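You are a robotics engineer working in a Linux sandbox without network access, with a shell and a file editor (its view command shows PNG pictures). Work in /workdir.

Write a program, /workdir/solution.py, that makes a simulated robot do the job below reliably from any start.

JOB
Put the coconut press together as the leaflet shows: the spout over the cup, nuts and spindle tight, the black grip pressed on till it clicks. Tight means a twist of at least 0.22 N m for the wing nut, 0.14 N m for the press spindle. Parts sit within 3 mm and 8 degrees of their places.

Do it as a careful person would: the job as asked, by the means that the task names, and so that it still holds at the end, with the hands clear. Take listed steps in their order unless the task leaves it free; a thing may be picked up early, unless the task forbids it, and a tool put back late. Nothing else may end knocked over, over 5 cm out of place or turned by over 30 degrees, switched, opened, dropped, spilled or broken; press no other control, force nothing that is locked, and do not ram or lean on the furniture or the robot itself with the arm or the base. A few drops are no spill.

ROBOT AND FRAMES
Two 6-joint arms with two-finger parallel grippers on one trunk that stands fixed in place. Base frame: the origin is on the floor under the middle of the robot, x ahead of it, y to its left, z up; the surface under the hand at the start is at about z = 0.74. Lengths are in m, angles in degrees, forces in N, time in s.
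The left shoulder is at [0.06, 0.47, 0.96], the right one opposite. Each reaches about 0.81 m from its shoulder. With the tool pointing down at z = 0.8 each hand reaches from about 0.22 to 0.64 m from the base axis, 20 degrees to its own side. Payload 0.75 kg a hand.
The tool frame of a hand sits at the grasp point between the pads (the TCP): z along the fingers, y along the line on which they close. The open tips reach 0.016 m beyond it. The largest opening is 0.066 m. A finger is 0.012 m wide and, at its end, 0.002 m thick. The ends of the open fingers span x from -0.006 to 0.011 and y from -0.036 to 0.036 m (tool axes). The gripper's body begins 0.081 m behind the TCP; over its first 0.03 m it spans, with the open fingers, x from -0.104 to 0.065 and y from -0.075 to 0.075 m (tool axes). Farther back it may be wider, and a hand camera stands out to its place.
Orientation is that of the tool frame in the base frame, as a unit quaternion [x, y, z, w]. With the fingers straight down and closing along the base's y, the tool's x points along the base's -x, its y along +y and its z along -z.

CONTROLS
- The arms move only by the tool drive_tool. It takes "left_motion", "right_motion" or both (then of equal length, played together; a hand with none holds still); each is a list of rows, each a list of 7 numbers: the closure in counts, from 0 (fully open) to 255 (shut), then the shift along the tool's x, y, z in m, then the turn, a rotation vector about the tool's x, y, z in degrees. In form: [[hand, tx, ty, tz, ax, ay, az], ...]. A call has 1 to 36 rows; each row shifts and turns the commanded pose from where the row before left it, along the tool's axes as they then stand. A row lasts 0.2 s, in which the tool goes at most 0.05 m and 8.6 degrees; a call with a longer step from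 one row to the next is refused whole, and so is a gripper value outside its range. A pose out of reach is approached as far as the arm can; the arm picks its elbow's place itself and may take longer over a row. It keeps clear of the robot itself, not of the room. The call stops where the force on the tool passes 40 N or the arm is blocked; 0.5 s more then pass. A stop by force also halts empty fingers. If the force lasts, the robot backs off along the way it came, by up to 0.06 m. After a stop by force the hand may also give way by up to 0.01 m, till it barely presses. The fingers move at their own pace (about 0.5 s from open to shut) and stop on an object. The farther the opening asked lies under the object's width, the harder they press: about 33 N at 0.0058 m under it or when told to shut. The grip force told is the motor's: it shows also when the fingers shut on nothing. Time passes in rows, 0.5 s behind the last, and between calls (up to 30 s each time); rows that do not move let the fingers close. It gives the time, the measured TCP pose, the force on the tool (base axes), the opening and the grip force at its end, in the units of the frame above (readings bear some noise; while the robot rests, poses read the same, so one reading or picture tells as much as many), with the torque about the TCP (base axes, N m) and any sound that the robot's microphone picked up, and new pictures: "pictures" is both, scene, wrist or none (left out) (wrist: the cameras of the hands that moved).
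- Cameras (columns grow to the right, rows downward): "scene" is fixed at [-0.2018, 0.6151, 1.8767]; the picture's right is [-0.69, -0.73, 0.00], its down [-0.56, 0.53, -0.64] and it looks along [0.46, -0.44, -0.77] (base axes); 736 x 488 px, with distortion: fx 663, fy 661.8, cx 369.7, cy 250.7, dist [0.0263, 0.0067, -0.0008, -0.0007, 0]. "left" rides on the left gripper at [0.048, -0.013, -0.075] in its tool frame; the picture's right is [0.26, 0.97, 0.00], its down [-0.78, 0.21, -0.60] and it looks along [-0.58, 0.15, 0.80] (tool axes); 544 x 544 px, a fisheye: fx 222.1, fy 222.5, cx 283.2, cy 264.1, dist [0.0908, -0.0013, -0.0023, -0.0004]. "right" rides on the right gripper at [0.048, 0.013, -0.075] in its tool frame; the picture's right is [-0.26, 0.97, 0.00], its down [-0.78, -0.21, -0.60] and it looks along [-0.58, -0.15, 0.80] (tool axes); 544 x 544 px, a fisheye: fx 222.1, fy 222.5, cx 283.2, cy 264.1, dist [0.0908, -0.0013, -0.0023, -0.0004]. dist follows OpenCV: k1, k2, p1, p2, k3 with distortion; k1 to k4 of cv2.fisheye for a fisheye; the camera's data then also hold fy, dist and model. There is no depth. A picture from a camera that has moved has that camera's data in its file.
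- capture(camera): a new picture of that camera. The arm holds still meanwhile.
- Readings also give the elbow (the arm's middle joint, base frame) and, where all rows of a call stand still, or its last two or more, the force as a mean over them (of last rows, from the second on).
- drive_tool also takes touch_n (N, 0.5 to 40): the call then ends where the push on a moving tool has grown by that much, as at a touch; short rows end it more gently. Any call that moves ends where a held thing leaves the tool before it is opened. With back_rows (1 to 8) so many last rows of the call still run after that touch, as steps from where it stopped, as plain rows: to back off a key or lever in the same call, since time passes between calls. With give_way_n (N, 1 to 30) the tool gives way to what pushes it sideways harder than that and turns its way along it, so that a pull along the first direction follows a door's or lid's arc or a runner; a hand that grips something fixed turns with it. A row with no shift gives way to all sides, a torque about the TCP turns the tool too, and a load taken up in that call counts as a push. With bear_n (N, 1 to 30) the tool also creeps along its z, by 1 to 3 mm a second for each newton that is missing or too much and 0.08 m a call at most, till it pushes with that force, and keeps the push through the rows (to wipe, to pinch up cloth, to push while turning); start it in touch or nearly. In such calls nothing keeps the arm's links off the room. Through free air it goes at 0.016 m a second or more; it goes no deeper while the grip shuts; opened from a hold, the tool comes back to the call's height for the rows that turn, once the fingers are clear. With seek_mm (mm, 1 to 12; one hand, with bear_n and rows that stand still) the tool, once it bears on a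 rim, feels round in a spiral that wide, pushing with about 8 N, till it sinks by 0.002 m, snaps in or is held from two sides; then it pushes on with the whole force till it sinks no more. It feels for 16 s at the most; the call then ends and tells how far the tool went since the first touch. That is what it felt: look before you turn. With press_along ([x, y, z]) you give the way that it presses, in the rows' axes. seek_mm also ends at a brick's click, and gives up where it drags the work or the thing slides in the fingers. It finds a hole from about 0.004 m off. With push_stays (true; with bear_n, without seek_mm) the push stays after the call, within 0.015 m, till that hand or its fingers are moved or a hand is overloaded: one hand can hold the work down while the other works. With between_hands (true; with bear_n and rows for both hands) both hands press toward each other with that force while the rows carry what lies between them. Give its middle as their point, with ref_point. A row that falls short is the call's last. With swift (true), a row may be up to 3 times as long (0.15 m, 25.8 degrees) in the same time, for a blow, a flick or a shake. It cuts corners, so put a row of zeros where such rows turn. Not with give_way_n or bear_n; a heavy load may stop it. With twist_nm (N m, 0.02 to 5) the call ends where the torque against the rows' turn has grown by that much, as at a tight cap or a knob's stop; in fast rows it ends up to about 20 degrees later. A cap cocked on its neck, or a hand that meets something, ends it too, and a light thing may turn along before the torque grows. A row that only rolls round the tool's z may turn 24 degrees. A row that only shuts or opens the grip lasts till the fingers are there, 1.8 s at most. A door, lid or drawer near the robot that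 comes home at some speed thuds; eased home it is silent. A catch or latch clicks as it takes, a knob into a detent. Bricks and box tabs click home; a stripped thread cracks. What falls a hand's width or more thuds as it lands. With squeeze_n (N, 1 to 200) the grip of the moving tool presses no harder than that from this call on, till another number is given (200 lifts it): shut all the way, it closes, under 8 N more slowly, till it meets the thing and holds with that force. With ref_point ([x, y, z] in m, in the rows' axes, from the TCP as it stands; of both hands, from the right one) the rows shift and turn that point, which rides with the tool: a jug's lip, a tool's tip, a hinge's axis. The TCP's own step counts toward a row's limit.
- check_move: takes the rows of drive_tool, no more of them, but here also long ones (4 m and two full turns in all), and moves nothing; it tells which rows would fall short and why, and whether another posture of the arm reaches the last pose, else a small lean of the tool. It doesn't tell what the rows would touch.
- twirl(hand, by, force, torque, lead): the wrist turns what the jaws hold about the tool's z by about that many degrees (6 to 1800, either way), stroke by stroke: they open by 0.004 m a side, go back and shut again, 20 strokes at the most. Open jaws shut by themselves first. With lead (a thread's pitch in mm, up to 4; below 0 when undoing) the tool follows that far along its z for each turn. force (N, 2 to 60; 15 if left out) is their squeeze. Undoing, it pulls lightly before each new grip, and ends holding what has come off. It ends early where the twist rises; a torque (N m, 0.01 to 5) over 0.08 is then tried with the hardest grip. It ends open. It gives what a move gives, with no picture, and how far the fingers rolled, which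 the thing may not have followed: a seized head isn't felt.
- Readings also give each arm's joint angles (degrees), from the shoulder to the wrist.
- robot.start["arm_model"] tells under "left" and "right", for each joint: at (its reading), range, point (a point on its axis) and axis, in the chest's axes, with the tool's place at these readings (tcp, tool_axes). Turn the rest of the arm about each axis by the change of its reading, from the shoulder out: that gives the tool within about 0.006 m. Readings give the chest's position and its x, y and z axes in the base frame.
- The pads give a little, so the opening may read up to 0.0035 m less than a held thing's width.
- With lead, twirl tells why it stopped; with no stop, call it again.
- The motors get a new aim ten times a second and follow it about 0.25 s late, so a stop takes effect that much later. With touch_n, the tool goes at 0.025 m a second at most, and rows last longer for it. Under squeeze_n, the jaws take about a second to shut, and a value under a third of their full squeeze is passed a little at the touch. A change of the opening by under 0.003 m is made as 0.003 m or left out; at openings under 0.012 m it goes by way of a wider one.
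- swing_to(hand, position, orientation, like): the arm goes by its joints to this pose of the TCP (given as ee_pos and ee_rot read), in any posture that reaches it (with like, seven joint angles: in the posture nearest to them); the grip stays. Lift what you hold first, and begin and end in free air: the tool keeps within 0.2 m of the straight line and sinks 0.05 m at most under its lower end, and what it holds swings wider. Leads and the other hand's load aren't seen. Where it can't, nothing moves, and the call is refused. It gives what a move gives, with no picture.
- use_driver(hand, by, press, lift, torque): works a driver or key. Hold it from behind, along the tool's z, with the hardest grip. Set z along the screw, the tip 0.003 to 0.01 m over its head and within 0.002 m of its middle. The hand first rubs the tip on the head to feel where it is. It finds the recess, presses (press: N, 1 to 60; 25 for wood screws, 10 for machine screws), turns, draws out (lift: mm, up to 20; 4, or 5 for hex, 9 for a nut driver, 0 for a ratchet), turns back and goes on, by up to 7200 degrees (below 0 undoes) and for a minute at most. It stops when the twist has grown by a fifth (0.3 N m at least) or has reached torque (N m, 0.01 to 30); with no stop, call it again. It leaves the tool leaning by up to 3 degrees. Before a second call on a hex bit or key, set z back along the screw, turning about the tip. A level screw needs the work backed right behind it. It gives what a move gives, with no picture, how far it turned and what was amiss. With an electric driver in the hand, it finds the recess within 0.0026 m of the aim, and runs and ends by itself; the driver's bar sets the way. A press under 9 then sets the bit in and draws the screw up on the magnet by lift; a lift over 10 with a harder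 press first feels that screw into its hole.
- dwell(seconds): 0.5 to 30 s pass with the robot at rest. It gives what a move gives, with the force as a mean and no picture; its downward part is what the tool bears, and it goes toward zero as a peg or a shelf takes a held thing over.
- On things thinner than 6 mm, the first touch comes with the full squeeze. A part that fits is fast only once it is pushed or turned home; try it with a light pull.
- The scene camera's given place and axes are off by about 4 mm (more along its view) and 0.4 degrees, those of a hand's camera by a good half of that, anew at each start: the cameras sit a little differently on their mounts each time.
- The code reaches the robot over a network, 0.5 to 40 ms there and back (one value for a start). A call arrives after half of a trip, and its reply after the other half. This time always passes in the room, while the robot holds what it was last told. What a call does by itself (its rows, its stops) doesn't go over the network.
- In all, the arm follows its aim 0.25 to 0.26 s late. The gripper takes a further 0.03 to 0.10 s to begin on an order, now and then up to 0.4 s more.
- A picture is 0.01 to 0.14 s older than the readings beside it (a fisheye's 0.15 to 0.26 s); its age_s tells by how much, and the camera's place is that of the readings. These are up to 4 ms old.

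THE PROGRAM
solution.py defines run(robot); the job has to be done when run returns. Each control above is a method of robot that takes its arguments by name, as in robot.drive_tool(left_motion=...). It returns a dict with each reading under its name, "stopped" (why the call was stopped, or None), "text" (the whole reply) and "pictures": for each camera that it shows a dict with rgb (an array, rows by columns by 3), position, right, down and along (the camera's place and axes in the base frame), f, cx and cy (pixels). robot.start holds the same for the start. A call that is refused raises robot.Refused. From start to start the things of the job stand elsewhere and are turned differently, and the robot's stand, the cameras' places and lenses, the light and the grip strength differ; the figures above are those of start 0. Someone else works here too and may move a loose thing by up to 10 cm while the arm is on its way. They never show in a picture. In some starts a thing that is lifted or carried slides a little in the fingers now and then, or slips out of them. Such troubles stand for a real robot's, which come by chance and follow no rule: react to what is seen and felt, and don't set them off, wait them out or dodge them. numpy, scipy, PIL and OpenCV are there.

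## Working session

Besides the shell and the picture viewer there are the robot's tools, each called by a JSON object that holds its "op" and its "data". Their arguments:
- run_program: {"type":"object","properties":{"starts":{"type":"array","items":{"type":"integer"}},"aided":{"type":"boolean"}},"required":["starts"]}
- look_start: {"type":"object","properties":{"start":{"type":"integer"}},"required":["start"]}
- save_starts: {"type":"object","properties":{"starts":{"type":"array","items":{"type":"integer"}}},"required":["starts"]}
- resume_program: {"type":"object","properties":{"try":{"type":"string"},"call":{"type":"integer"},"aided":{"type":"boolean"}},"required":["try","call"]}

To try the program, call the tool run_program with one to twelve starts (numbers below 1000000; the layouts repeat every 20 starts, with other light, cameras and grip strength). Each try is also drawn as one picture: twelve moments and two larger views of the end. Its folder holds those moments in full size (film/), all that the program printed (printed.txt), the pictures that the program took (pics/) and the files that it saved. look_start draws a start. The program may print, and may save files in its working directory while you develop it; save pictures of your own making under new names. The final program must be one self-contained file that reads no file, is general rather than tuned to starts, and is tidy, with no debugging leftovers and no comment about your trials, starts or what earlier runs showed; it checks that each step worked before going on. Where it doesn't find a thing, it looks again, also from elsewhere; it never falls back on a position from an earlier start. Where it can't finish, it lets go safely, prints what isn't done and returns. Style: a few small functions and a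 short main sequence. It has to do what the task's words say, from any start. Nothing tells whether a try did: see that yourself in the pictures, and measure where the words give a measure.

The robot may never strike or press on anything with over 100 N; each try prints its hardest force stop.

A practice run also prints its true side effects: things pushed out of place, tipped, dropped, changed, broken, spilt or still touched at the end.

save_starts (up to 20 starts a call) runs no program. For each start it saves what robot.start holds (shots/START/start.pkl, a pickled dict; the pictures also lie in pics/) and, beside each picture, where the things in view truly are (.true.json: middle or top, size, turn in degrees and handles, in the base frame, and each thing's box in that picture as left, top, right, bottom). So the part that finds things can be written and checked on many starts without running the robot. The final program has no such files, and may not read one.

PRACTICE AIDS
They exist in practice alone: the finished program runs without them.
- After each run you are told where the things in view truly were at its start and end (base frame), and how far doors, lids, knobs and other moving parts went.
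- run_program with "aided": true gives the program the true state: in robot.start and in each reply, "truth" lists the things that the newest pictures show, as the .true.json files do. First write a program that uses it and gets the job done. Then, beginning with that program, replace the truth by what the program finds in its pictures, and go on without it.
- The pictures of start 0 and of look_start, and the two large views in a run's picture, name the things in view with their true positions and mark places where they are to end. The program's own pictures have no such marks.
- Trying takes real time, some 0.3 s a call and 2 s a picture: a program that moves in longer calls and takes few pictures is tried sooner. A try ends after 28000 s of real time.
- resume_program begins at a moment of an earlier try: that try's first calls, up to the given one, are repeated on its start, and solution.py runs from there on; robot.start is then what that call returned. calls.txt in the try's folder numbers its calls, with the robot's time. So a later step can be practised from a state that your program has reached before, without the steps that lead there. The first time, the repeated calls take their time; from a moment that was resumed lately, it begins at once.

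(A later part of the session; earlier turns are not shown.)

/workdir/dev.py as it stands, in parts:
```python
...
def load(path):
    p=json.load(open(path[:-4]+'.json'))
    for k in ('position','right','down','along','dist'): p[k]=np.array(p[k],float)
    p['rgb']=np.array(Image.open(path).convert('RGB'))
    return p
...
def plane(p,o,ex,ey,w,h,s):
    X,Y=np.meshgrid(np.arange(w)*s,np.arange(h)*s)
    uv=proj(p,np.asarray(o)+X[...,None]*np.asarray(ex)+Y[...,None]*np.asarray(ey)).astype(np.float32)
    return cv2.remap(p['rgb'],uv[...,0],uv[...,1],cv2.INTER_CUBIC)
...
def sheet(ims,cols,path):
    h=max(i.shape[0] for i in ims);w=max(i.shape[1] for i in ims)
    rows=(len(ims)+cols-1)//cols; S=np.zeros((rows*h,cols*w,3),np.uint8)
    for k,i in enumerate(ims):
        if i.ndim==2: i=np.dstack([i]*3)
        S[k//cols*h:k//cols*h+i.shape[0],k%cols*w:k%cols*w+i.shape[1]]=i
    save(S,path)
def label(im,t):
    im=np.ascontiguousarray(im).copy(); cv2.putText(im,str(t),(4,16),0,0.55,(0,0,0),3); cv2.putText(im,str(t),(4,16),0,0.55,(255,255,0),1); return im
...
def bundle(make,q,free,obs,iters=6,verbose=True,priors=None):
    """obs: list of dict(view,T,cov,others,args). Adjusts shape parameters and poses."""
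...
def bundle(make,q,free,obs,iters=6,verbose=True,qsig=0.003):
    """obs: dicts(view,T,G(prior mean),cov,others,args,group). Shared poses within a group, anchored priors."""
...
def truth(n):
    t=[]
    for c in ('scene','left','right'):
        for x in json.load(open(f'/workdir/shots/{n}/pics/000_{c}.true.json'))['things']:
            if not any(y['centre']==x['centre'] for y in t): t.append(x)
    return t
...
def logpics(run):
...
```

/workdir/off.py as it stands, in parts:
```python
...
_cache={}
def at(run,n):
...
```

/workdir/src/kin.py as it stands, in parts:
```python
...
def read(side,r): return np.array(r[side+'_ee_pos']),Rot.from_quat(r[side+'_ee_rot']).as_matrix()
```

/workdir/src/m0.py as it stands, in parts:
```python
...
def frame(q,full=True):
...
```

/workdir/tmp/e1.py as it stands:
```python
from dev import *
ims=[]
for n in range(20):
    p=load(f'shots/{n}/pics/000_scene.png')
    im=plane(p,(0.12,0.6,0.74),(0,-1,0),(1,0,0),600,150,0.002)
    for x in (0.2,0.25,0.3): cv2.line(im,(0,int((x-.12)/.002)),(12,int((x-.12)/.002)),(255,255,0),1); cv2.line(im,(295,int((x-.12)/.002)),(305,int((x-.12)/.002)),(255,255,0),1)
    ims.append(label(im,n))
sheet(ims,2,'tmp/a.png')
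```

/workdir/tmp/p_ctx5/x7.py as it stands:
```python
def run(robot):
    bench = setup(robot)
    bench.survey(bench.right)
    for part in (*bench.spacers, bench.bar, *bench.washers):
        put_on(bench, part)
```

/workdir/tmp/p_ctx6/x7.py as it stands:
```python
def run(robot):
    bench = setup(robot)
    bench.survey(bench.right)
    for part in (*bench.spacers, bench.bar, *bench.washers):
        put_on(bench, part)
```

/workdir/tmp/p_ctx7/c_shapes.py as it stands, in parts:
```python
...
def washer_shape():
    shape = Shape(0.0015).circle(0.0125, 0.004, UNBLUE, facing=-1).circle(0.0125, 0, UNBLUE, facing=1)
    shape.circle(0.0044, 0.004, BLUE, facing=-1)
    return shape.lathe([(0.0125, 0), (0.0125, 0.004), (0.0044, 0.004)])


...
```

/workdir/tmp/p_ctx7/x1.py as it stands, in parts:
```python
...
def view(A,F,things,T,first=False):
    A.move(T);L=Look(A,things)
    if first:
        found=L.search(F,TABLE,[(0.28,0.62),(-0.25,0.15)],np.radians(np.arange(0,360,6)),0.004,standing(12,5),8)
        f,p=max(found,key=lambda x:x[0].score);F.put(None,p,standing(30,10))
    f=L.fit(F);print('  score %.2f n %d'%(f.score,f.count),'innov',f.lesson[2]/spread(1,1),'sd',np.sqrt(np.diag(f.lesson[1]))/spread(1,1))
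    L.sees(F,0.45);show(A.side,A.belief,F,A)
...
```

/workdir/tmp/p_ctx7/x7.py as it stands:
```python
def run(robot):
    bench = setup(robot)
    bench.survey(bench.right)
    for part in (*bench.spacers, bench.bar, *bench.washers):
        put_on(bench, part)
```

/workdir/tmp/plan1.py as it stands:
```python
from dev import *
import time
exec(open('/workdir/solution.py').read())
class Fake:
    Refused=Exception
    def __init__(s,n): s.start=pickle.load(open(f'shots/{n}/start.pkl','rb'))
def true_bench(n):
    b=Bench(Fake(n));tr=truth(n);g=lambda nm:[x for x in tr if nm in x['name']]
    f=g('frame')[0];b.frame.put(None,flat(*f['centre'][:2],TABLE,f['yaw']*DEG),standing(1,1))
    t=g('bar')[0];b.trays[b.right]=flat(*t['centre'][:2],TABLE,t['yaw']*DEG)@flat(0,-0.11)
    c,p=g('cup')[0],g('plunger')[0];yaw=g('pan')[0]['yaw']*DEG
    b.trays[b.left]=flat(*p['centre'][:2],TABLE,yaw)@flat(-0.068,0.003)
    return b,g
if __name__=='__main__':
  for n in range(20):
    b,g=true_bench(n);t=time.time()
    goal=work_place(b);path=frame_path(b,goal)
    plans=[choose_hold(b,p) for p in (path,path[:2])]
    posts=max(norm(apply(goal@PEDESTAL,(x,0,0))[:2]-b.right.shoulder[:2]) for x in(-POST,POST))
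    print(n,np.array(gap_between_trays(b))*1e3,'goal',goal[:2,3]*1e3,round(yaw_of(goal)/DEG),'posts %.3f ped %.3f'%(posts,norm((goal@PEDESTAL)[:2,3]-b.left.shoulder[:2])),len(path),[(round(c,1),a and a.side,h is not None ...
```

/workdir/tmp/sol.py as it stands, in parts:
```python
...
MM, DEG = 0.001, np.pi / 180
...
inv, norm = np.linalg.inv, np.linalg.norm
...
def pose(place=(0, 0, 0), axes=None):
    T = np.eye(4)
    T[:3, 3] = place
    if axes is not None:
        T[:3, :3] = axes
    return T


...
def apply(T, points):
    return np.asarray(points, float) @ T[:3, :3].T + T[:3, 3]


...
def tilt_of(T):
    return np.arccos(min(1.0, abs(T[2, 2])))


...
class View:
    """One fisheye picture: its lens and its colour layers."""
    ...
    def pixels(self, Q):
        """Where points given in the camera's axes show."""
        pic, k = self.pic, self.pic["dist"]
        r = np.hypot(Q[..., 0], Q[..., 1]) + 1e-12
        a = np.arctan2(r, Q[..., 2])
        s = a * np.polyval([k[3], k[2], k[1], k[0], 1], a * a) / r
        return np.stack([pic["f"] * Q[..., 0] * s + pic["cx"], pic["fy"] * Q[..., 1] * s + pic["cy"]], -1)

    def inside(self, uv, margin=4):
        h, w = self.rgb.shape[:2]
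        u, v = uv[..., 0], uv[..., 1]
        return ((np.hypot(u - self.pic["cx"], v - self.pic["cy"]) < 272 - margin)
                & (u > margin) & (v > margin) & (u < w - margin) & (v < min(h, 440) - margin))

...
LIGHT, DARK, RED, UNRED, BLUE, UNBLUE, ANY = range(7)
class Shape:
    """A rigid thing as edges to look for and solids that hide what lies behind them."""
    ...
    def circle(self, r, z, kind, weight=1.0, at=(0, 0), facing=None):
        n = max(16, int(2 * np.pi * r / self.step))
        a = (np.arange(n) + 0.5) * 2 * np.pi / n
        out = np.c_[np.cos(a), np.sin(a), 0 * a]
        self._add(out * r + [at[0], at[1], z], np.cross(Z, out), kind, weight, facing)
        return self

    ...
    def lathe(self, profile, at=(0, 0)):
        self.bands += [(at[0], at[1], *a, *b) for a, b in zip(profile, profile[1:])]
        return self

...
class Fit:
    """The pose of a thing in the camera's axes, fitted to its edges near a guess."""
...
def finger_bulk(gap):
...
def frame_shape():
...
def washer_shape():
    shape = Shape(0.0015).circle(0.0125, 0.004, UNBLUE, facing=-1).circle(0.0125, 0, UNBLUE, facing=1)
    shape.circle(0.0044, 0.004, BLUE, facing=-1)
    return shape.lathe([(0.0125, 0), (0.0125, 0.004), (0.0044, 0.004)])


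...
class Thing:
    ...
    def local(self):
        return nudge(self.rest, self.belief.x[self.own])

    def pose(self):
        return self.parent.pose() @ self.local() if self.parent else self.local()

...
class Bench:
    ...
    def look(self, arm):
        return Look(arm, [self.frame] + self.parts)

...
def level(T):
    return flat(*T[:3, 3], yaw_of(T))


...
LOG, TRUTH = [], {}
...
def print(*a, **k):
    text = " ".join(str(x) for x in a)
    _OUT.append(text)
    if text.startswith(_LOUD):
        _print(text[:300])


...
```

```bash
cd /workdir; ulimit -v 3000000; timeout 60 python3 tmp/e1.py; cat > tmp/w2.py <<'E'
from off import *
import off,glob,os
obs=[]
for d in sorted(glob.glob('runs/02[4-6]_*')):
    run=os.path.basename(d)
    if not os.path.exists(d+'/debug.txt'): continue
    ns=[int(l.split()[0][1:]) for l in open(d+'/debug.txt') if 'sees washer' in l]
    off._cache.clear()
    for n in sorted(set(ns)):
        try: b,look=at(run,n)
        except KeyError: continue
        eye=inv(look.camera.pose())
        ws=[w for w in b.washers if w.rest is not None]
        w=min(ws,key=lambda w:norm((eye@w.pose())[:3,3]-[0,0,.08]))
        T=eye@w.pose()
        tr=[t for t in TRUTH['now'] if 'washer' in t['name']]
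        if not tr: continue
        t=min(tr,key=lambda t:norm(np.array(t['centre'][:2])-w.pose()[:2,3]))
        where='hand' if w.parent is b.right else 'post' if w.parent is b.frame else 'peg'
        Tl=eye@level(w.pose()) if where!='hand' else T
        obs.append(dict(pic=look.view.pic,T=Tl,gap=look.arm.gap,mount=inv(look.camera.local()),frame=eye@b.frame.pose(),name=(run,n),where=where,true=t['tilt'],eye=eye))
    print(run,len(obs),flush=True)
pickle.dump(obs,open('tmp/wobs.pkl','wb'))
E
timeout 400 python3 tmp/w2.py
```

```text
(no output)
```

View /workdir/tmp/a.png

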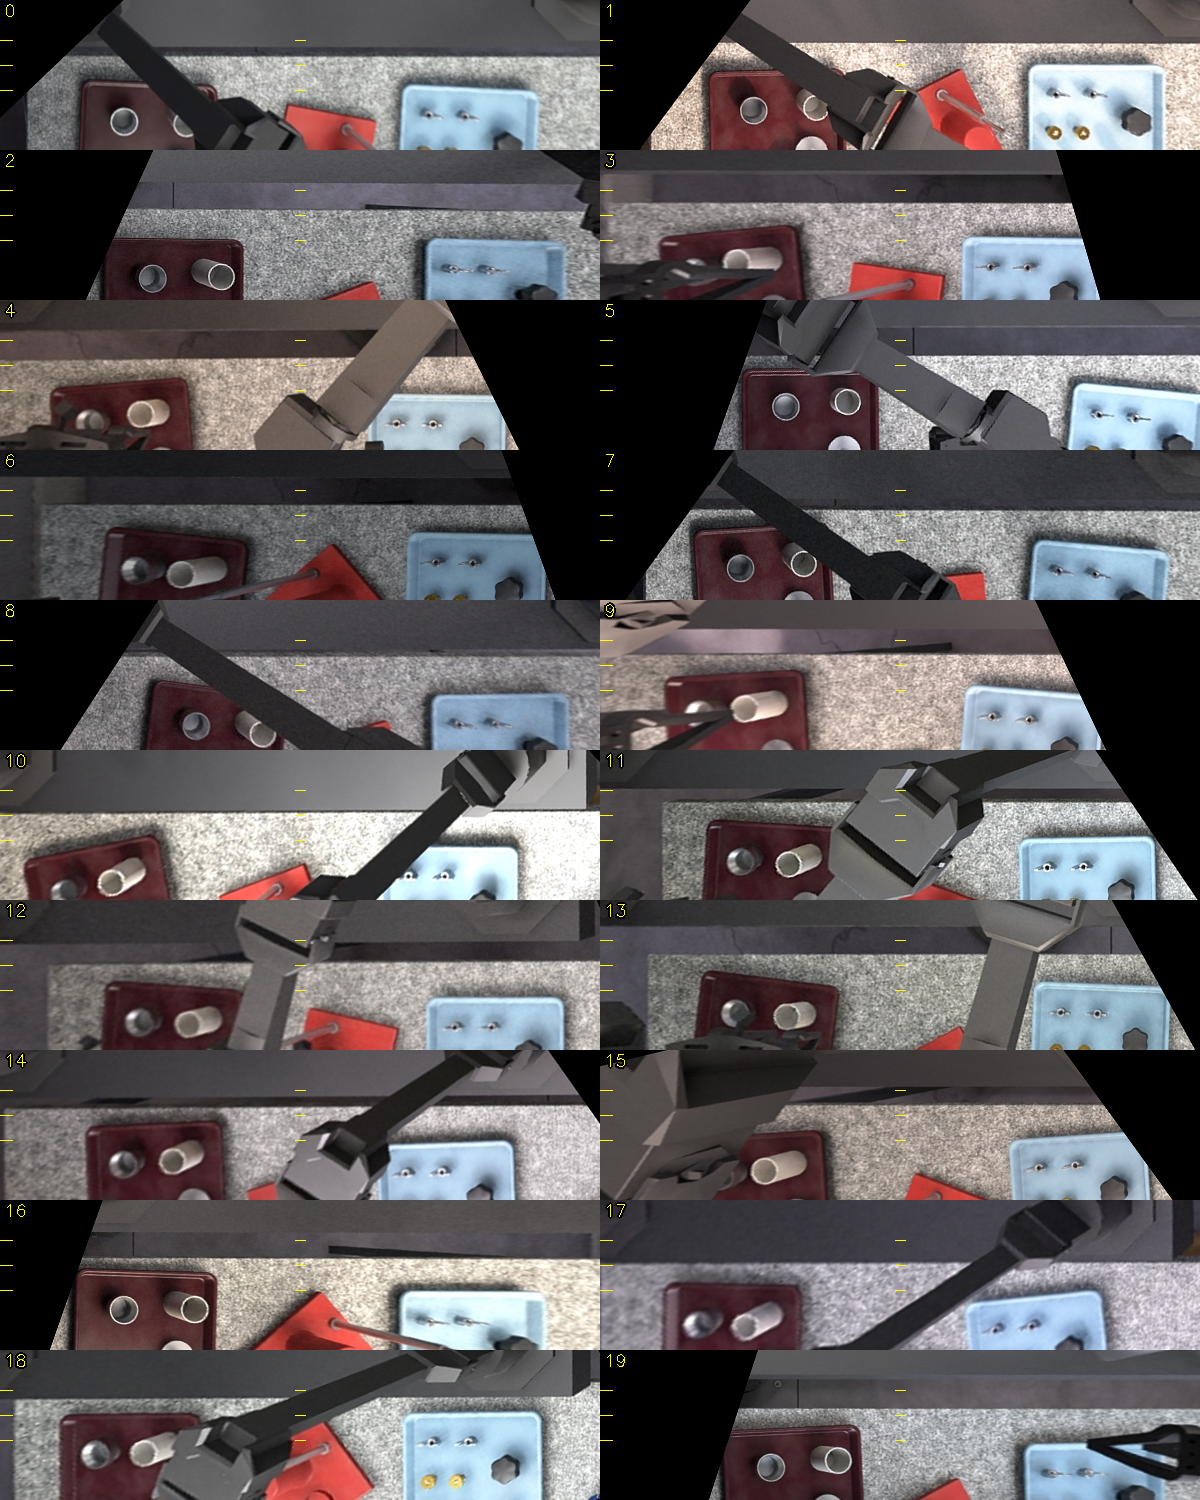

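```bash
cd /workdir; ls -la tmp/wobs.pkl; cat > tmp/e2.py <<'E'
from dev import *
for n in range(20):
    p=load(f'shots/{n}/pics/000_scene.png')
    im=plane(p,(0.17,0.35,0.74),(0,-1,0),(1,0,0),350,50,0.002).mean(2)
    g=np.median((im[2:]-im[:-2])/(im[2:]+im[:-2]+5),1); e=0.17+0.002*(g.argmax()+1)
    tr=[t for t in truth(n) if 'tray' in t['name']]
    print(n,'%.3f'%e,'%.2f'%g.max(),[(t['centre'][:2],t['yaw']) for t in tr],'%.3f'%(tr[0]['centre'][0]-e))
E
timeout 100 python3 tmp/e2.py; timeout 200 python3 tmp/w2.py; echo rc $?
```

```text
-rw-r--r-- 1 agent agent 150236544 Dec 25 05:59 tmp/wobs.pkl
0 0.232 0.37 [([0.455, -0.318], -87.0)] 0.223
1 0.206 0.35 [([0.41, -0.38], -90.0)] 0.204
2 0.238 0.27 [([0.455, -0.358], -89.0)] 0.217
3 0.224 0.46 [([0.467, -0.264], -89.0)] 0.243
4 0.236 0.30 [([0.474, -0.273], -89.0)] 0.238
5 0.230 0.43 [([0.425, 0.186], -90.0)] 0.195
6 0.228 0.47 [([0.455, 0.224], -84.0)] 0.227
7 0.240 0.47 [([0.427, 0.264], -94.0)] 0.187
8 0.232 0.27 [([0.468, -0.387], -91.0)] 0.236
9 0.228 0.32 [([0.467, -0.261], -85.0)] 0.239
10 0.244 0.44 [([0.46, -0.307], -89.0)] 0.216
11 0.224 0.35 [([0.465, -0.372], -91.0)] 0.241
12 0.242 0.31 [([0.467, -0.398], -90.0)] 0.225
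13 0.228 0.38 [([0.458, -0.404], -88.0)] 0.230
14 0.232 0.37 [([0.467, -0.295], -92.0)] 0.235
15 0.230 0.29 [([0.453, 0.261], -94.0)] 0.223
16 0.236 0.47 [([0.46, -0.28], -90.0)] 0.224
17 0.244 0.28 [([0.457, -0.292], -96.0)] 0.213
18 0.214 0.28 [([0.403, -0.364], -90.0)] 0.189
19 0.236 0.33 [([0.468, -0.366], -91.0)] 0.232
rc 0
```

```bash
cd /workdir; echo "print=_print" >> off.py; cat > tmp/w3.py <<'E'
from off import *
obs=pickle.load(open('tmp/wobs.pkl','rb'))
print(len(obs),[ (w,sum(o['where']==w for o in obs)) for w in('hand','post','peg')])
FS=frame_shape()
for o in obs:
    o['view']=View(o['pic']); o['view'].rgb=o['pic']['rgb']
    o['others']=[(finger_bulk(o['gap']),o['mount']),(FS,o['frame'])]
def make(q):
    shape = Shape(0.0015).circle(q['ro'], 0.004, UNBLUE).circle(q['ri'], 0.004, BLUE).circle(q['rb'], q['zb'], DARK, 0.5, facing=1)
    return shape.lathe([(0.0125, 0), (0.0125, 0.004), (0.0044, 0.004)])
q=dict(ro=.0124,ri=.0046,rb=.0125,zb=0.0)
keep=[]
for o in obs:
    if o['where']=='hand': continue
    o=dict(o); o['cov']=np.diag(np.r_[2e-3,2e-3,.7e-3,.005,.005,.05]**2)
    f=Fit(o['view'],make(q),o['T'],o['cov'],o['others'])
    if f.score>.5 and f.shown>.7: o['G']=o['T']; o['T']=f.T; keep.append(o)
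print(len(keep),flush=True)
for wh in('peg','post'):
    bundle(make,q,['ro','ri','zb'],[o for o in keep if o['where']==wh],6)
q=bundle(make,q,['ro','ri','zb'],keep,6)
def make2(q):
    shape = Shape(0.0015).circle(q['ro'], 0.004, UNBLUE).circle(q['ri'], 0.004, BLUE)
    return shape.lathe([(0.0125, 0), (0.0125, 0.004), (0.0044, 0.004)])
for name,sh in (('old',washer_shape()),('top+bottom',make(q)),('top',make2(q))):
    for wh in('peg','post','hand'):
        R=[]
        for o in obs:
            if o['where']!=wh: continue
            f=Fit(o['view'],sh,o['T'],np.diag(np.r_[2e-3,2e-3,2e-3,.1,.1,.05]**2),o['others'])
            if f.shown>.6: R.append((tilt_of(inv(o['eye'])@f.T)/DEG,o['true'],f.score))
        R=np.array(R); print(name,wh,len(R),'tilt-true mean %.1f rms %.1f max %.1f score %.2f min %.2f'%((R[:,0]-R[:,1]).mean(),np.sqrt(((R[:,0]-R[:,1])**2).mean()),abs(R[:,0]-R[:,1]).max(),R[:,2].mean(),R[:,2].min()),flush=True)
E
ulimit -v 3300000; time timeout 300 python3 tmp/w3.py
```

```text
169 [('hand', 108), ('post', 25), ('peg', 36)]
58
score 0.801 ro=12.71~0.01 ri=4.53~0.02 zb=0.01~0.17
score 0.693 ro=12.67~0.02 ri=4.84~0.02 zb=-0.32~0.12
score 0.75 ro=12.69~0.01 ri=4.63~0.01 zb=-0.15~0.10
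old peg 36 tilt-true mean 3.4 rms 4.0 max 7.9 score 0.83 min 0.72
old post 25 tilt-true mean 6.1 rms 6.4 max 8.9 score 0.67 min 0.31
old hand 108 tilt-true mean -1.2 rms 3.7 max 8.4 score 0.68 min 0.47
top+bottom peg 36 tilt-true mean 2.4 rms 2.8 max 5.8 score 0.81 min 0.65
top+bottom post 25 tilt-true mean 2.3 rms 2.9 max 7.0 score 0.69 min 0.45
top+bottom hand 108 tilt-true mean 2.1 rms 3.1 max 8.9 score 0.63 min 0.46
top peg 36 tilt-true mean 2.5 rms 2.7 max 5.1 score 0.85 min 0.70
top post 25 tilt-true mean 2.6 rms 3.3 max 7.0 score 0.69 min 0.39
top hand 108 tilt-true mean 2.2 rms 3.1 max 9.3 score 0.65 min 0.48
real	0m26.083s
user	0m40.304s
sys	0m1.047s
```

```bash
cd /workdir; cat > tmp/e3.py <<'E'
import pickle,glob,numpy as np,re,os
edge=[.232,.206,.238,.224,.236,.230,.228,.240,.232,.228,.244,.224,.242,.228,.232,.230,.236,.244,.214,.236]
for d in sorted(glob.glob('runs/01[0-9]_*')+glob.glob('runs/02*_*')):
    if not os.path.exists(d+'/log.pkl'): continue
    try: s,L=pickle.load(open(d+'/log.pkl','rb'))
    except Exception: continue
    n=int(d.split('start')[1]); seq=[]
    for e in L:
        for t in e['reply'].get('truth') or []:
            if t['name']=='press frame':
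                k=(t['centre'][0],t['centre'][1],t['yaw'],t['tilt'],t['foot_top_z'][0])
                if not seq or abs(k[0]-seq[-1][0])+abs(k[1]-seq[-1][1])>.004 or k[3]!=seq[-1][3]: seq.append(k)
    if not seq: continue
    out=[]
    for x,y,a,t,z in seq:
        c=min((x+1j*y+np.exp(1j*np.radians(a))*np.array([.1+.09j,.1-.09j,-.1+.09j,-.1-.09j])).real)
        out.append('%.0f%s'%((c-edge[n%20])*1e3,'*' if t else ''))
    print(d[5:],seq[-1],' '.join(out),flush=True)
    del L
E
timeout 300 python3 tmp/e3.py
```

```text
010_start12 (0.329, -0.054, 172.0, 0, 0.74) 75 41 16 5 -4 -15 -26 -38 -7 -0 37* 38 34 10 -14 -33 -30 -25 -20 -11 -1 5 -5 -16 -23 -17 -14 -21 -17 -25
010_start9 (0.324, -0.028, 176.0, 0, 0.74) 189 170 158 148 139 131 122 116 110 103 99 91 82 72 72 70 67 64 52 50 47 35 26 11 -19 1 -5 -10
011_start12 (0.327, -0.053, 173.0, 0, 0.74) -25
012_start12 (0.327, -0.053, 173.0, 0, 0.74) -25
013_start0 (0.366, -0.026, 156.0, 0, 0.74) 90 88 90 86 71 45 28 18 10 6
013_start3 (0.326, -0.021, -175.0, 0, 0.74) 124 108 98 89 80 65 54 45 28 13 1 -5
014_start4 (0.506, -0.003, -165.0, 0, 0.74) 150
015_start4 (0.506, -0.003, -165.0, 0, 0.74) 150
016_start0 (0.356, -0.03, 156.0, 0, 0.74) 90 89 88 81 71 58 41 39 32 23 9 -4
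016_start3 (0.333, -0.024, 177.0, 0, 0.74) 124 115 107 101 95 78 65 61 43 35 23 11 4
017_start3 (0.333, -0.024, 177.0, 0, 0.74) 4
018_start3 (0.339, -0.024, -180.0, 0, 0.74) 4 15
019_start3 (0.334, -0.024, 177.0, 0, 0.74) 5
020_start3 (0.334, -0.024, 177.0, 0, 0.74) 5
021_start3 (0.334, -0.024, 177.0, 0, 0.74) 5
022_start3 (0.334, -0.024, 177.0, 0, 0.74) 5
023_start3 (0.333, -0.025, 178.0, 0, 0.74) 6
024_start1 (0.309, -0.051, 163.0, 0, 0.74) 45 51 55 51 54 45 38 24 8 -14 -14 -19
024_start2 (0.345, -0.035, 143.0, 0, 0.74) 131 124 125 117 91 80 69 50 33 29 25 25 24 30 38 35 33 31 29 27 28 25 17 -2 -19 -14 -9 -2 6 10 -3 -14 -23 -27 -26 -27
024_start5 (0.315, -0.055, -176.0, 0, 0.74) 154 153 151 150 149 150 142 113 91 68 51 37 22 11 7 -2 -8 -13 -7 -2 -12 -8 -4 -21
024_start6 (0.344, -0.042, 179.0, 0, 0.74) 79 69 59 49 39 27 30 25 18 11* 12 14
025_start2 (0.345, -0.028, 145.0, 0, 0.74) -27
026_start27 (0.343, -0.017, 155.0, 0, 0.74) 110 115 103 99 82 63 41 36 26 16 10 2 -2 -8 -14 -19 -23 -28 -31 -35* -34 -29 -27 -25 -21 -18 -10 -2 6 13 15 8 -1 -10 -21 -26
026_start28 (0.307, -0.057, 178.0, 1, 0.737) 121 112 109 111 118 113 109 104 97 93 90 87 82 79 75 68 68 64 52 43 15 -4 0 3 10 19 27 31 25 19 15 5 0 -8 -12 -15 -20 -22 -25 -26* -26 -26* -26 -27* -26 -27* -26 -27* -26 -27* -26 -28* -27 -28* -27 -28* -27 -28*
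026_start29 (0.339, -0.014, 175.0, 0, 0.74) 189 178 169 165 156 147 139 132 127 121 116 112 104 101 99 93 88 85 82 79 77 74 73 69 67 65 59 58 51 50 44 39 33 28 24 18 4
026_start30 (0.365, -0.024, 153.0, 0, 0.74) 82 76 68 60 51 38 29 24 19 10 -1 -9
026_start31 (0.359, -0.036, 157.0, 0, 0.74) 150 135 127 115 103 86 72 63 55 44 32 17 8
```

```bash
cd /workdir; ls tmp/*.py | tr '\n' ' '; grep -l next_pull tmp/*.py; python3 - <<'E'
import re
s=open('p/c_shapes.py').read()
s=s.replace('''    shape = Shape(0.0015).circle(0.0125, 0.004, UNBLUE, facing=-1).circle(0.0125, 0, UNBLUE, facing=1)
    shape.circle(0.0044, 0.004, BLUE, facing=-1)
    return shape.lathe([(0.0125, 0), (0.0125, 0.004), (0.0044, 0.004)])''','''    shape = Shape(0.0015).circle(0.0127, 0.004, UNBLUE).circle(0.00455, 0.004, BLUE).circle(0.0127, 0, DARK, 0.5, facing=1)
    return shape.lathe([(0.0127, 0), (0.0127, 0.004), (0.0045, 0.004)])''')
open('p/c_shapes.py','w').write(s)
import pickle
st=pickle.load(open('shots/3/start.pkl','rb'))
print({k:(v if k!='rgb' else v.shape) for k,v in st['pictures']['scene'].items()})
E
```

```text
tmp/bf.py tmp/bn.py tmp/e1.py tmp/e2.py tmp/e3.py tmp/fr.py tmp/fr2.py tmp/fr3.py tmp/g_frame_pedestal.py tmp/k1.py tmp/k2.py tmp/plan1.py tmp/plan2.py tmp/s1.py tmp/s2.py tmp/sol.py tmp/t1.py tmp/t2.py tmp/t3.py tmp/t4.py tmp/w1.py tmp/w2.py tmp/w3.py tmp/plan2.py
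tmp/sol.py
{'position': array([ 0.2353, -0.7322,  1.3838]), 'right': array([ 0.9596, -0.2814,  0.    ]), 'down': array([-0.1674, -0.5708, -0.8039]), 'along': array([ 0.2262,  0.7714, -0.5948]), 'f': 541.2, 'cx': 369.7, 'cy': 250.7, 'fy': 540.3, 'dist': array([ 0.0263,  0.0067, -0.0008, -0.0007,  0.    ]), 'model': 'radial', 'age_s': 0.108, 'rgb': (488, 736, 3)}
```

{"op": "save_starts", "data": {"starts": [40,41,42,43,44,45,46,47,48,49,50,51,52,53,54,55,56,57,58,59]}}

```text
shots/40: start.pkl, pics/000_scene.true.json, pics/000_right.true.json, pics/000_left.true.json
shots/41: start.pkl, pics/000_scene.true.json, pics/000_right.true.json, pics/000_left.true.json
shots/42: start.pkl, pics/000_scene.true.json, pics/000_right.true.json, pics/000_left.true.json
shots/43: start.pkl, pics/000_scene.true.json, pics/000_right.true.json, pics/000_left.true.json
shots/44: start.pkl, pics/000_scene.true.json, pics/000_right.true.json, pics/000_left.true.json
shots/45: start.pkl, pics/000_scene.true.json, pics/000_right.true.json, pics/000_left.true.json
shots/46: start.pkl, pics/000_scene.true.json, pics/000_right.true.json, pics/000_left.true.json
shots/47: start.pkl, pics/000_scene.true.json, pics/000_right.true.json, pics/000_left.true.json
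shots/48: start.pkl, pics/000_scene.true.json, pics/000_right.true.json, pics/000_left.true.json
shots/49: start.pkl, pics/000_scene.true.json, pics/000_right.true.json, pics/000_left.true.json
shots/50: start.pkl, pics/000_scene.true.json, pics/000_right.true.json, pics/000_left.true.json
shots/51: start.pkl, pics/000_scene.true.json, pics/000_right.true.json, pics/000_left.true.json
shots/52: start.pkl, pics/000_scene.true.json, pics/000_right.true.json, pics/000_left.true.json
shots/53: start.pkl, pics/000_scene.true.json, pics/000_right.true.json, pics/000_left.true.json
shots/54: start.pkl, pics/000_scene.true.json, pics/000_right.true.json, pics/000_left.true.json
shots/55: start.pkl, pics/000_scene.true.json, pics/000_right.true.json, pics/000_left.true.json
shots/56: start.pkl, pics/000_scene.true.json, pics/000_right.true.json, pics/000_left.true.json
shots/57: start.pkl, pics/000_scene.true.json, pics/000_right.true.json, pics/000_left.true.json
shots/58: start.pkl, pics/000_scene.true.json, pics/000_right.true.json, pics/000_left.true.json
shots/59: start.pkl, pics/000_scene.true.json, pics/000_right.true.json, pics/000_left.true.json
```

```bash
cd /workdir; cat tmp/plan2.py
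```

```text
import sys
sys.argv=['x']
__name__='x'
exec(open('tmp/plan1.py').read().replace("/workdir/solution.py","/workdir/tmp/sol.py"))
rng=np.random.default_rng(0)
for n in range(20):
    b,g=true_bench(n);t=time.time();strip=free_strip(b);out=[];worst=1
    for k in range(25):
        a=next_pull(b)
        if a is None: break
        post,step=a; p,y=on_table(b.frame.pose())
        real=step+0.003*complex(*rng.normal(size=2))
        for s in (.25,.5,.75,1):
            p2,y2=dragged(p,y,post,real*s)
            c=p2+np.exp(1j*y2)*CORNERS; worst=min(worst,c.imag.min()-strip[0],strip[1]-c.imag.max())
        b.frame.put(None,flat(p2.real,p2.imag,TABLE,y+(y2-y)*(1+.1*rng.normal())),standing(1,1))
        out.append('%s%.0f'%('AB'[int(post.real>0)],abs(step)*1e3))
    p,y=on_table(b.frame.pose())
    posts=p+np.exp(1j*y)*POSTS
    print(n,np.round(np.array(strip)*1e3),'end',np.round(p*1e3),round(y/DEG),'posts %.3f ped %.3f'%(abs(posts-complex(*b.right.shoulder[:2])).max(),abs(posts.mean()-complex(*b.left.shoulder[:2]))),'margin %.0f'%(worst*1e3),len(out),' '.join(out),'%.1fs'%(time.time()-t))
```

```bash
cd /workdir; cat tmp/plan1.py | head -40; cat > tmp/e4.py <<'E'
from dev import *
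TABLE=.74
def table_edge(pic):
    xs = np.arange(0.15, 0.3, 0.002)
    grid = np.stack(np.meshgrid(xs, np.arange(-0.35, 0.35, 0.005), [TABLE], indexing="ij"), -1)[:, :, 0]
    Q = (grid - pic["position"]) @ np.array([pic["right"], pic["down"], pic["along"]]).T
    uv = pic["f"] * Q[..., :2] / Q[..., 2:] + [pic["cx"], pic["cy"]]
    light = cv2.remap(pic["rgb"].mean(2), uv.astype(np.float32), None, cv2.INTER_LINEAR)
    rise = np.median((light[2:] - light[:-2]) / (light[2:] + light[:-2] + 5), 1)
    k=rise.argmax(); r=rise.copy(); r[max(0,k-4):k+5]=0
    return xs[1 + k],rise.max(),r.max()
for n in range(20):
    out=[]
    for m in (n,n+40):
        p=pickle.load(open(f'shots/{m}/start.pkl','rb'))['pictures']['scene']
        out.append('%.3f %.2f %.2f  cam %s'%(*table_edge(p),p['position'].round(2)))
    print(n,*out,sep=' | ')
E
timeout 100 python3 tmp/e4.py
```

```text
from dev import *
import time
exec(open('/workdir/solution.py').read())
class Fake:
    Refused=Exception
    def __init__(s,n): s.start=pickle.load(open(f'shots/{n}/start.pkl','rb'))
def true_bench(n):
    b=Bench(Fake(n));tr=truth(n);g=lambda nm:[x for x in tr if nm in x['name']]
    f=g('frame')[0];b.frame.put(None,flat(*f['centre'][:2],TABLE,f['yaw']*DEG),standing(1,1))
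    t=g('bar')[0];b.trays[b.right]=flat(*t['centre'][:2],TABLE,t['yaw']*DEG)@flat(0,-0.11)
    c,p=g('cup')[0],g('plunger')[0];yaw=g('pan')[0]['yaw']*DEG
    b.trays[b.left]=flat(*p['centre'][:2],TABLE,yaw)@flat(-0.068,0.003)
    return b,g
if __name__=='__main__':
  for n in range(20):
    b,g=true_bench(n);t=time.time()
    goal=work_place(b);path=frame_path(b,goal)
    plans=[choose_hold(b,p) for p in (path,path[:2])]
    posts=max(norm(apply(goal@PEDESTAL,(x,0,0))[:2]-b.right.shoulder[:2]) for x in(-POST,POST))
    print(n,np.array(gap_between_trays(b))*1e3,'goal',goal[:2,3]*1e3,round(yaw_of(goal)/DEG),'posts %.3f ped %.3f'%(posts,norm((goal@PEDESTAL)[:2,3]-b.left.shoulder[:2])),len(path),[(round(c,1),a and a.side,h is not None and round(tilt_of(h)/DEG)) for c,a,h in plans],'%.1fs'%(time.time()-t))
0 | 0.232 0.34 0.02  cam [-0.2   0.62  1.88] | 0.230 0.35 0.04  cam [ 0.16 -0.76  1.4 ]
1 | 0.206 0.32 0.01  cam [-0.12  0.63  1.89] | 0.190 0.36 0.03  cam [0.16 0.67 1.46]
2 | 0.238 0.25 0.14  cam [0.18 0.73 1.38] | 0.230 0.39 0.02  cam [0.03 0.48 1.6 ]
3 | 0.224 0.46 0.11  cam [ 0.24 -0.73  1.38] | 0.246 0.25 0.02  cam [ 0.06 -1.    1.55]
4 | 0.236 0.28 0.02  cam [ 0.23 -0.46  1.68] | 0.224 0.36 0.01  cam [ 0.09 -0.61  1.97]
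5 | 0.230 0.40 0.05  cam [0.23 0.39 1.67] | 0.224 0.39 0.04  cam [ 0.13 -0.88  1.39]
6 | 0.228 0.46 0.08  cam [ 0.18 -0.82  1.38] | 0.228 0.42 0.01  cam [-0.2   0.67  1.76]
7 | 0.240 0.43 0.01  cam [-0.14  0.71  1.78] | 0.226 0.32 0.01  cam [-0.26 -0.95  2.19]
8 | 0.232 0.23 0.05  cam [-0.14  0.79  1.64] | 0.238 0.24 0.03  cam [-0.13  0.71  1.74]
9 | 0.228 0.31 0.01  cam [ 0.15 -0.69  1.41] | 0.232 0.28 0.07  cam [ 0.21 -0.72  1.38]
10 | 0.244 0.37 0.01  cam [-0.43 -0.98  1.99] | 0.228 0.43 0.05  cam [ 0.27 -0.74  1.45]
11 | 0.224 0.28 0.04  cam [-0.09 -0.87  1.77] | 0.240 0.42 0.01  cam [ 0.23 -0.02  1.85]
12 | 0.242 0.31 0.01  cam [ 0.   -1.21  2.1 ] | 0.234 0.31 0.02  cam [ 0.31 -0.77  1.54]
13 | 0.226 0.34 0.03  cam [ 0.22 -0.59  1.69] | 0.236 0.27 0.01  cam [ 0.06 -0.59  1.63]
14 | 0.232 0.35 0.01  cam [-0.25 -1.01  2.07] | 0.222 0.23 0.06  cam [-0.29 -1.14  1.91]
15 | 0.228 0.31 0.04  cam [ 0.07 -0.76  1.44] | 0.234 0.20 0.01  cam [-0.24 -1.11  2.07]
16 | 0.236 0.44 0.02  cam [0.16 0.81 1.37] | 0.226 0.34 0.05  cam [ 0.11 -0.7   1.4 ]
17 | 0.244 0.24 0.00  cam [-0.54 -1.48  2.19] | 0.218 0.26 0.00  cam [ 0.05 -0.73  1.9 ]
18 | 0.214 0.27 0.02  cam [-0.22 -1.23  1.97] | 0.218 0.30 0.03  cam [-0.25  0.6   1.88]
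19 | 0.236 0.31 0.02  cam [0.26 0.68 1.43] | 0.236 0.27 0.02  cam [0.15 0.39 1.67]
```

```bash
cd /workdir; cat > tmp/e5.py <<'E'
exec(open('tmp/e4.py').read().split('for n in range(20)')[0])
for n in (27,28,29,30,31):
    print(n,table_edge(load(f'runs/026_start{n}/pics/000_scene.png')))
for n in range(0,20,3):
    for m in (n,n+40):
        print(m,[(t['name'][:11],t['centre'][:2],t['yaw']) for t in truth(m) if t['name'] in('press frame','fittings tray','milk cup')])
E
timeout 100 python3 tmp/e5.py
```

```text
27 (np.float64(0.22800000000000006), np.float64(0.3060267509917295), np.float64(0.04937751772732919))
28 (np.float64(0.22800000000000006), np.float64(0.21820602414165663), np.float64(0.01563729113794997))
29 (np.float64(0.23600000000000007), np.float64(0.3025559535711466), np.float64(0.005672583709600901))
30 (np.float64(0.22600000000000006), np.float64(0.3530367752899745), np.float64(0.025889512517446978))
31 (np.float64(0.22800000000000006), np.float64(0.39836834410941757), np.float64(0.004155391905248686))
0 [('press frame', [0.437, -0.037], -169.0), ('milk cup', [0.344, 0.246], -87.0), ('fittings tr', [0.455, -0.318], -87.0)]
40 [('press frame', [0.437, -0.037], -169.0), ('milk cup', [0.344, 0.246], -87.0), ('fittings tr', [0.455, -0.318], -87.0)]
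3 [('press frame', [0.46, 0.016], -172.0), ('milk cup', [0.343, 0.263], -95.0), ('fittings tr', [0.467, -0.264], -89.0)]
43 [('press frame', [0.46, 0.016], -172.0), ('milk cup', [0.343, 0.263], -95.0), ('fittings tr', [0.467, -0.264], -89.0)]
6 [('press frame', [0.441, -0.081], 140.0), ('milk cup', [0.357, 0.148], -84.0)]
46 [('press frame', [0.441, -0.081], 140.0), ('milk cup', [0.357, 0.148], -84.0)]
9 [('press frame', [0.527, 0.025], -103.0), ('milk cup', [0.326, 0.244], -93.0), ('fittings tr', [0.467, -0.261], -85.0)]
49 [('press frame', [0.527, 0.025], -103.0), ('milk cup', [0.326, 0.244], -93.0)]
12 [('press frame', [0.436, -0.092], 14.0), ('milk cup', [0.34, 0.172], -85.0), ('fittings tr', [0.467, -0.398], -90.0)]
52 [('press frame', [0.436, -0.092], 14.0), ('milk cup', [0.34, 0.172], -85.0), ('fittings tr', [0.467, -0.398], -90.0)]
15 [('press frame', [0.489, -0.09], 21.0), ('milk cup', [0.344, 0.203], -94.0)]
55 [('press frame', [0.489, -0.09], 21.0), ('milk cup', [0.344, 0.203], -94.0), ('fittings tr', [0.456, -0.378], -94.0)]
18 [('press frame', [0.372, -0.032], 54.0), ('milk cup', [0.298, 0.239], -90.0), ('fittings tr', [0.403, -0.364], -90.0)]
58 [('press frame', [0.372, -0.032], 54.0), ('milk cup', [0.298, 0.239], -90.0), ('fittings tr', [0.403, -0.364], -90.0)]
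```

```bash
cd /workdir; cat > tmp/e6.py <<'E'
from off import *
import off,glob,os
ims=[]
def table_edge(look):
    xs = np.arange(0.15, 0.3, 0.002)
    y0=look.camera.pose()[1,3]
    grid = np.stack(np.meshgrid(xs, y0+np.arange(-0.15, 0.15, 0.005), [TABLE], indexing="ij"), -1)[:, :, 0]
    uv=look.view.pixels(apply(inv(look.camera.pose()),grid))
    light = look.view.at(look.view.layers,uv)[...,0]
    ins=look.view.inside(uv)
    rise = np.median(ins[2:]*ins[:-2]*(light[2:] - light[:-2]) / (light[2:] + light[:-2] + 5), 1)
    return '%.3f %.2f in %.2f'%(xs[1 + rise.argmax()],rise.max(),ins[40].mean())
for d in sorted(glob.glob('runs/02[46]_*')):
    run=os.path.basename(d); off._cache.clear()
    at(run,2) if 0 else None
    off._cache[run]=logpics(run); P=off._cache[run][2]
    out=[]
    for n in sorted(P)[:6]:
        b,look=at(run,n); out.append('#%d %s'%(n,table_edge(look)))
        if run in('026_start28','026_start29'): ims.append(label(look.view.pic['rgb'],n))
    print(run,*out,sep=' | ',flush=True)
sheet([cv2.resize(i,(300,300)) for i in ims],6,'tmp/a.png')
E
timeout 200 python3 tmp/e6.py
```

```text
024_start1 | #4 0.152 0.00 in 0.00 | #6 0.222 0.11 in 0.57 | #8 0.152 0.00 in 0.10 | #10 0.152 0.00 in 0.00 | #13 0.152 0.00 in 0.00 | #25 0.152 0.00 in 0.00
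024_start2 | #4 0.152 0.00 in 0.00 | #6 0.152 0.00 in 0.10 | #8 0.152 0.00 in 0.00 | #11 0.152 0.00 in 0.00 | #25 0.152 0.00 in 0.00 | #29 0.152 0.00 in 0.00
024_start5 | #4 0.152 0.00 in 0.00 | #6 0.234 0.28 in 0.57 | #8 0.152 0.00 in 0.08 | #10 0.152 0.00 in 0.00 | #13 0.152 0.00 in 0.00 | #25 0.152 0.00 in 0.05
024_start6 | #4 0.152 0.00 in 0.00 | #6 0.152 0.00 in 0.13 | #8 0.152 0.00 in 0.00 | #11 0.152 0.00 in 0.40 | #23 0.230 0.24 in 0.50 | #27 0.152 0.00 in 0.00
026_start27 | #4 0.152 0.00 in 0.00 | #6 0.152 0.00 in 0.10 | #8 0.152 0.00 in 0.00 | #11 0.152 0.00 in 0.00 | #24 0.152 0.00 in 0.00 | #28 0.152 0.00 in 0.00
026_start28 | #4 0.152 0.00 in 0.00 | #6 0.152 0.00 in 0.08 | #8 0.152 0.00 in 0.00 | #11 0.234 0.10 in 0.55 | #22 0.152 0.00 in 0.35 | #26 0.152 0.00 in 0.00
026_start29 | #4 0.152 0.00 in 0.00 | #6 0.152 0.00 in 0.10 | #8 0.152 0.00 in 0.00 | #11 0.152 0.00 in 0.00 | #23 0.152 0.00 in 0.00 | #26 0.152 0.00 in 0.00
026_start30 | #4 0.152 0.00 in 0.00 | #6 0.152 0.00 in 0.10 | #8 0.152 0.00 in 0.00 | #11 0.152 0.00 in 0.40 | #24 0.152 0.00 in 0.48 | #28 0.152 0.00 in 0.00
026_start31 | #4 0.152 0.00 in 0.00 | #6 0.152 0.00 in 0.08 | #8 0.152 0.00 in 0.00 | #11 0.152 0.00 in 0.05 | #27 0.152 0.00 in 0.32 | #30 0.152 0.00 in 0.37
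```

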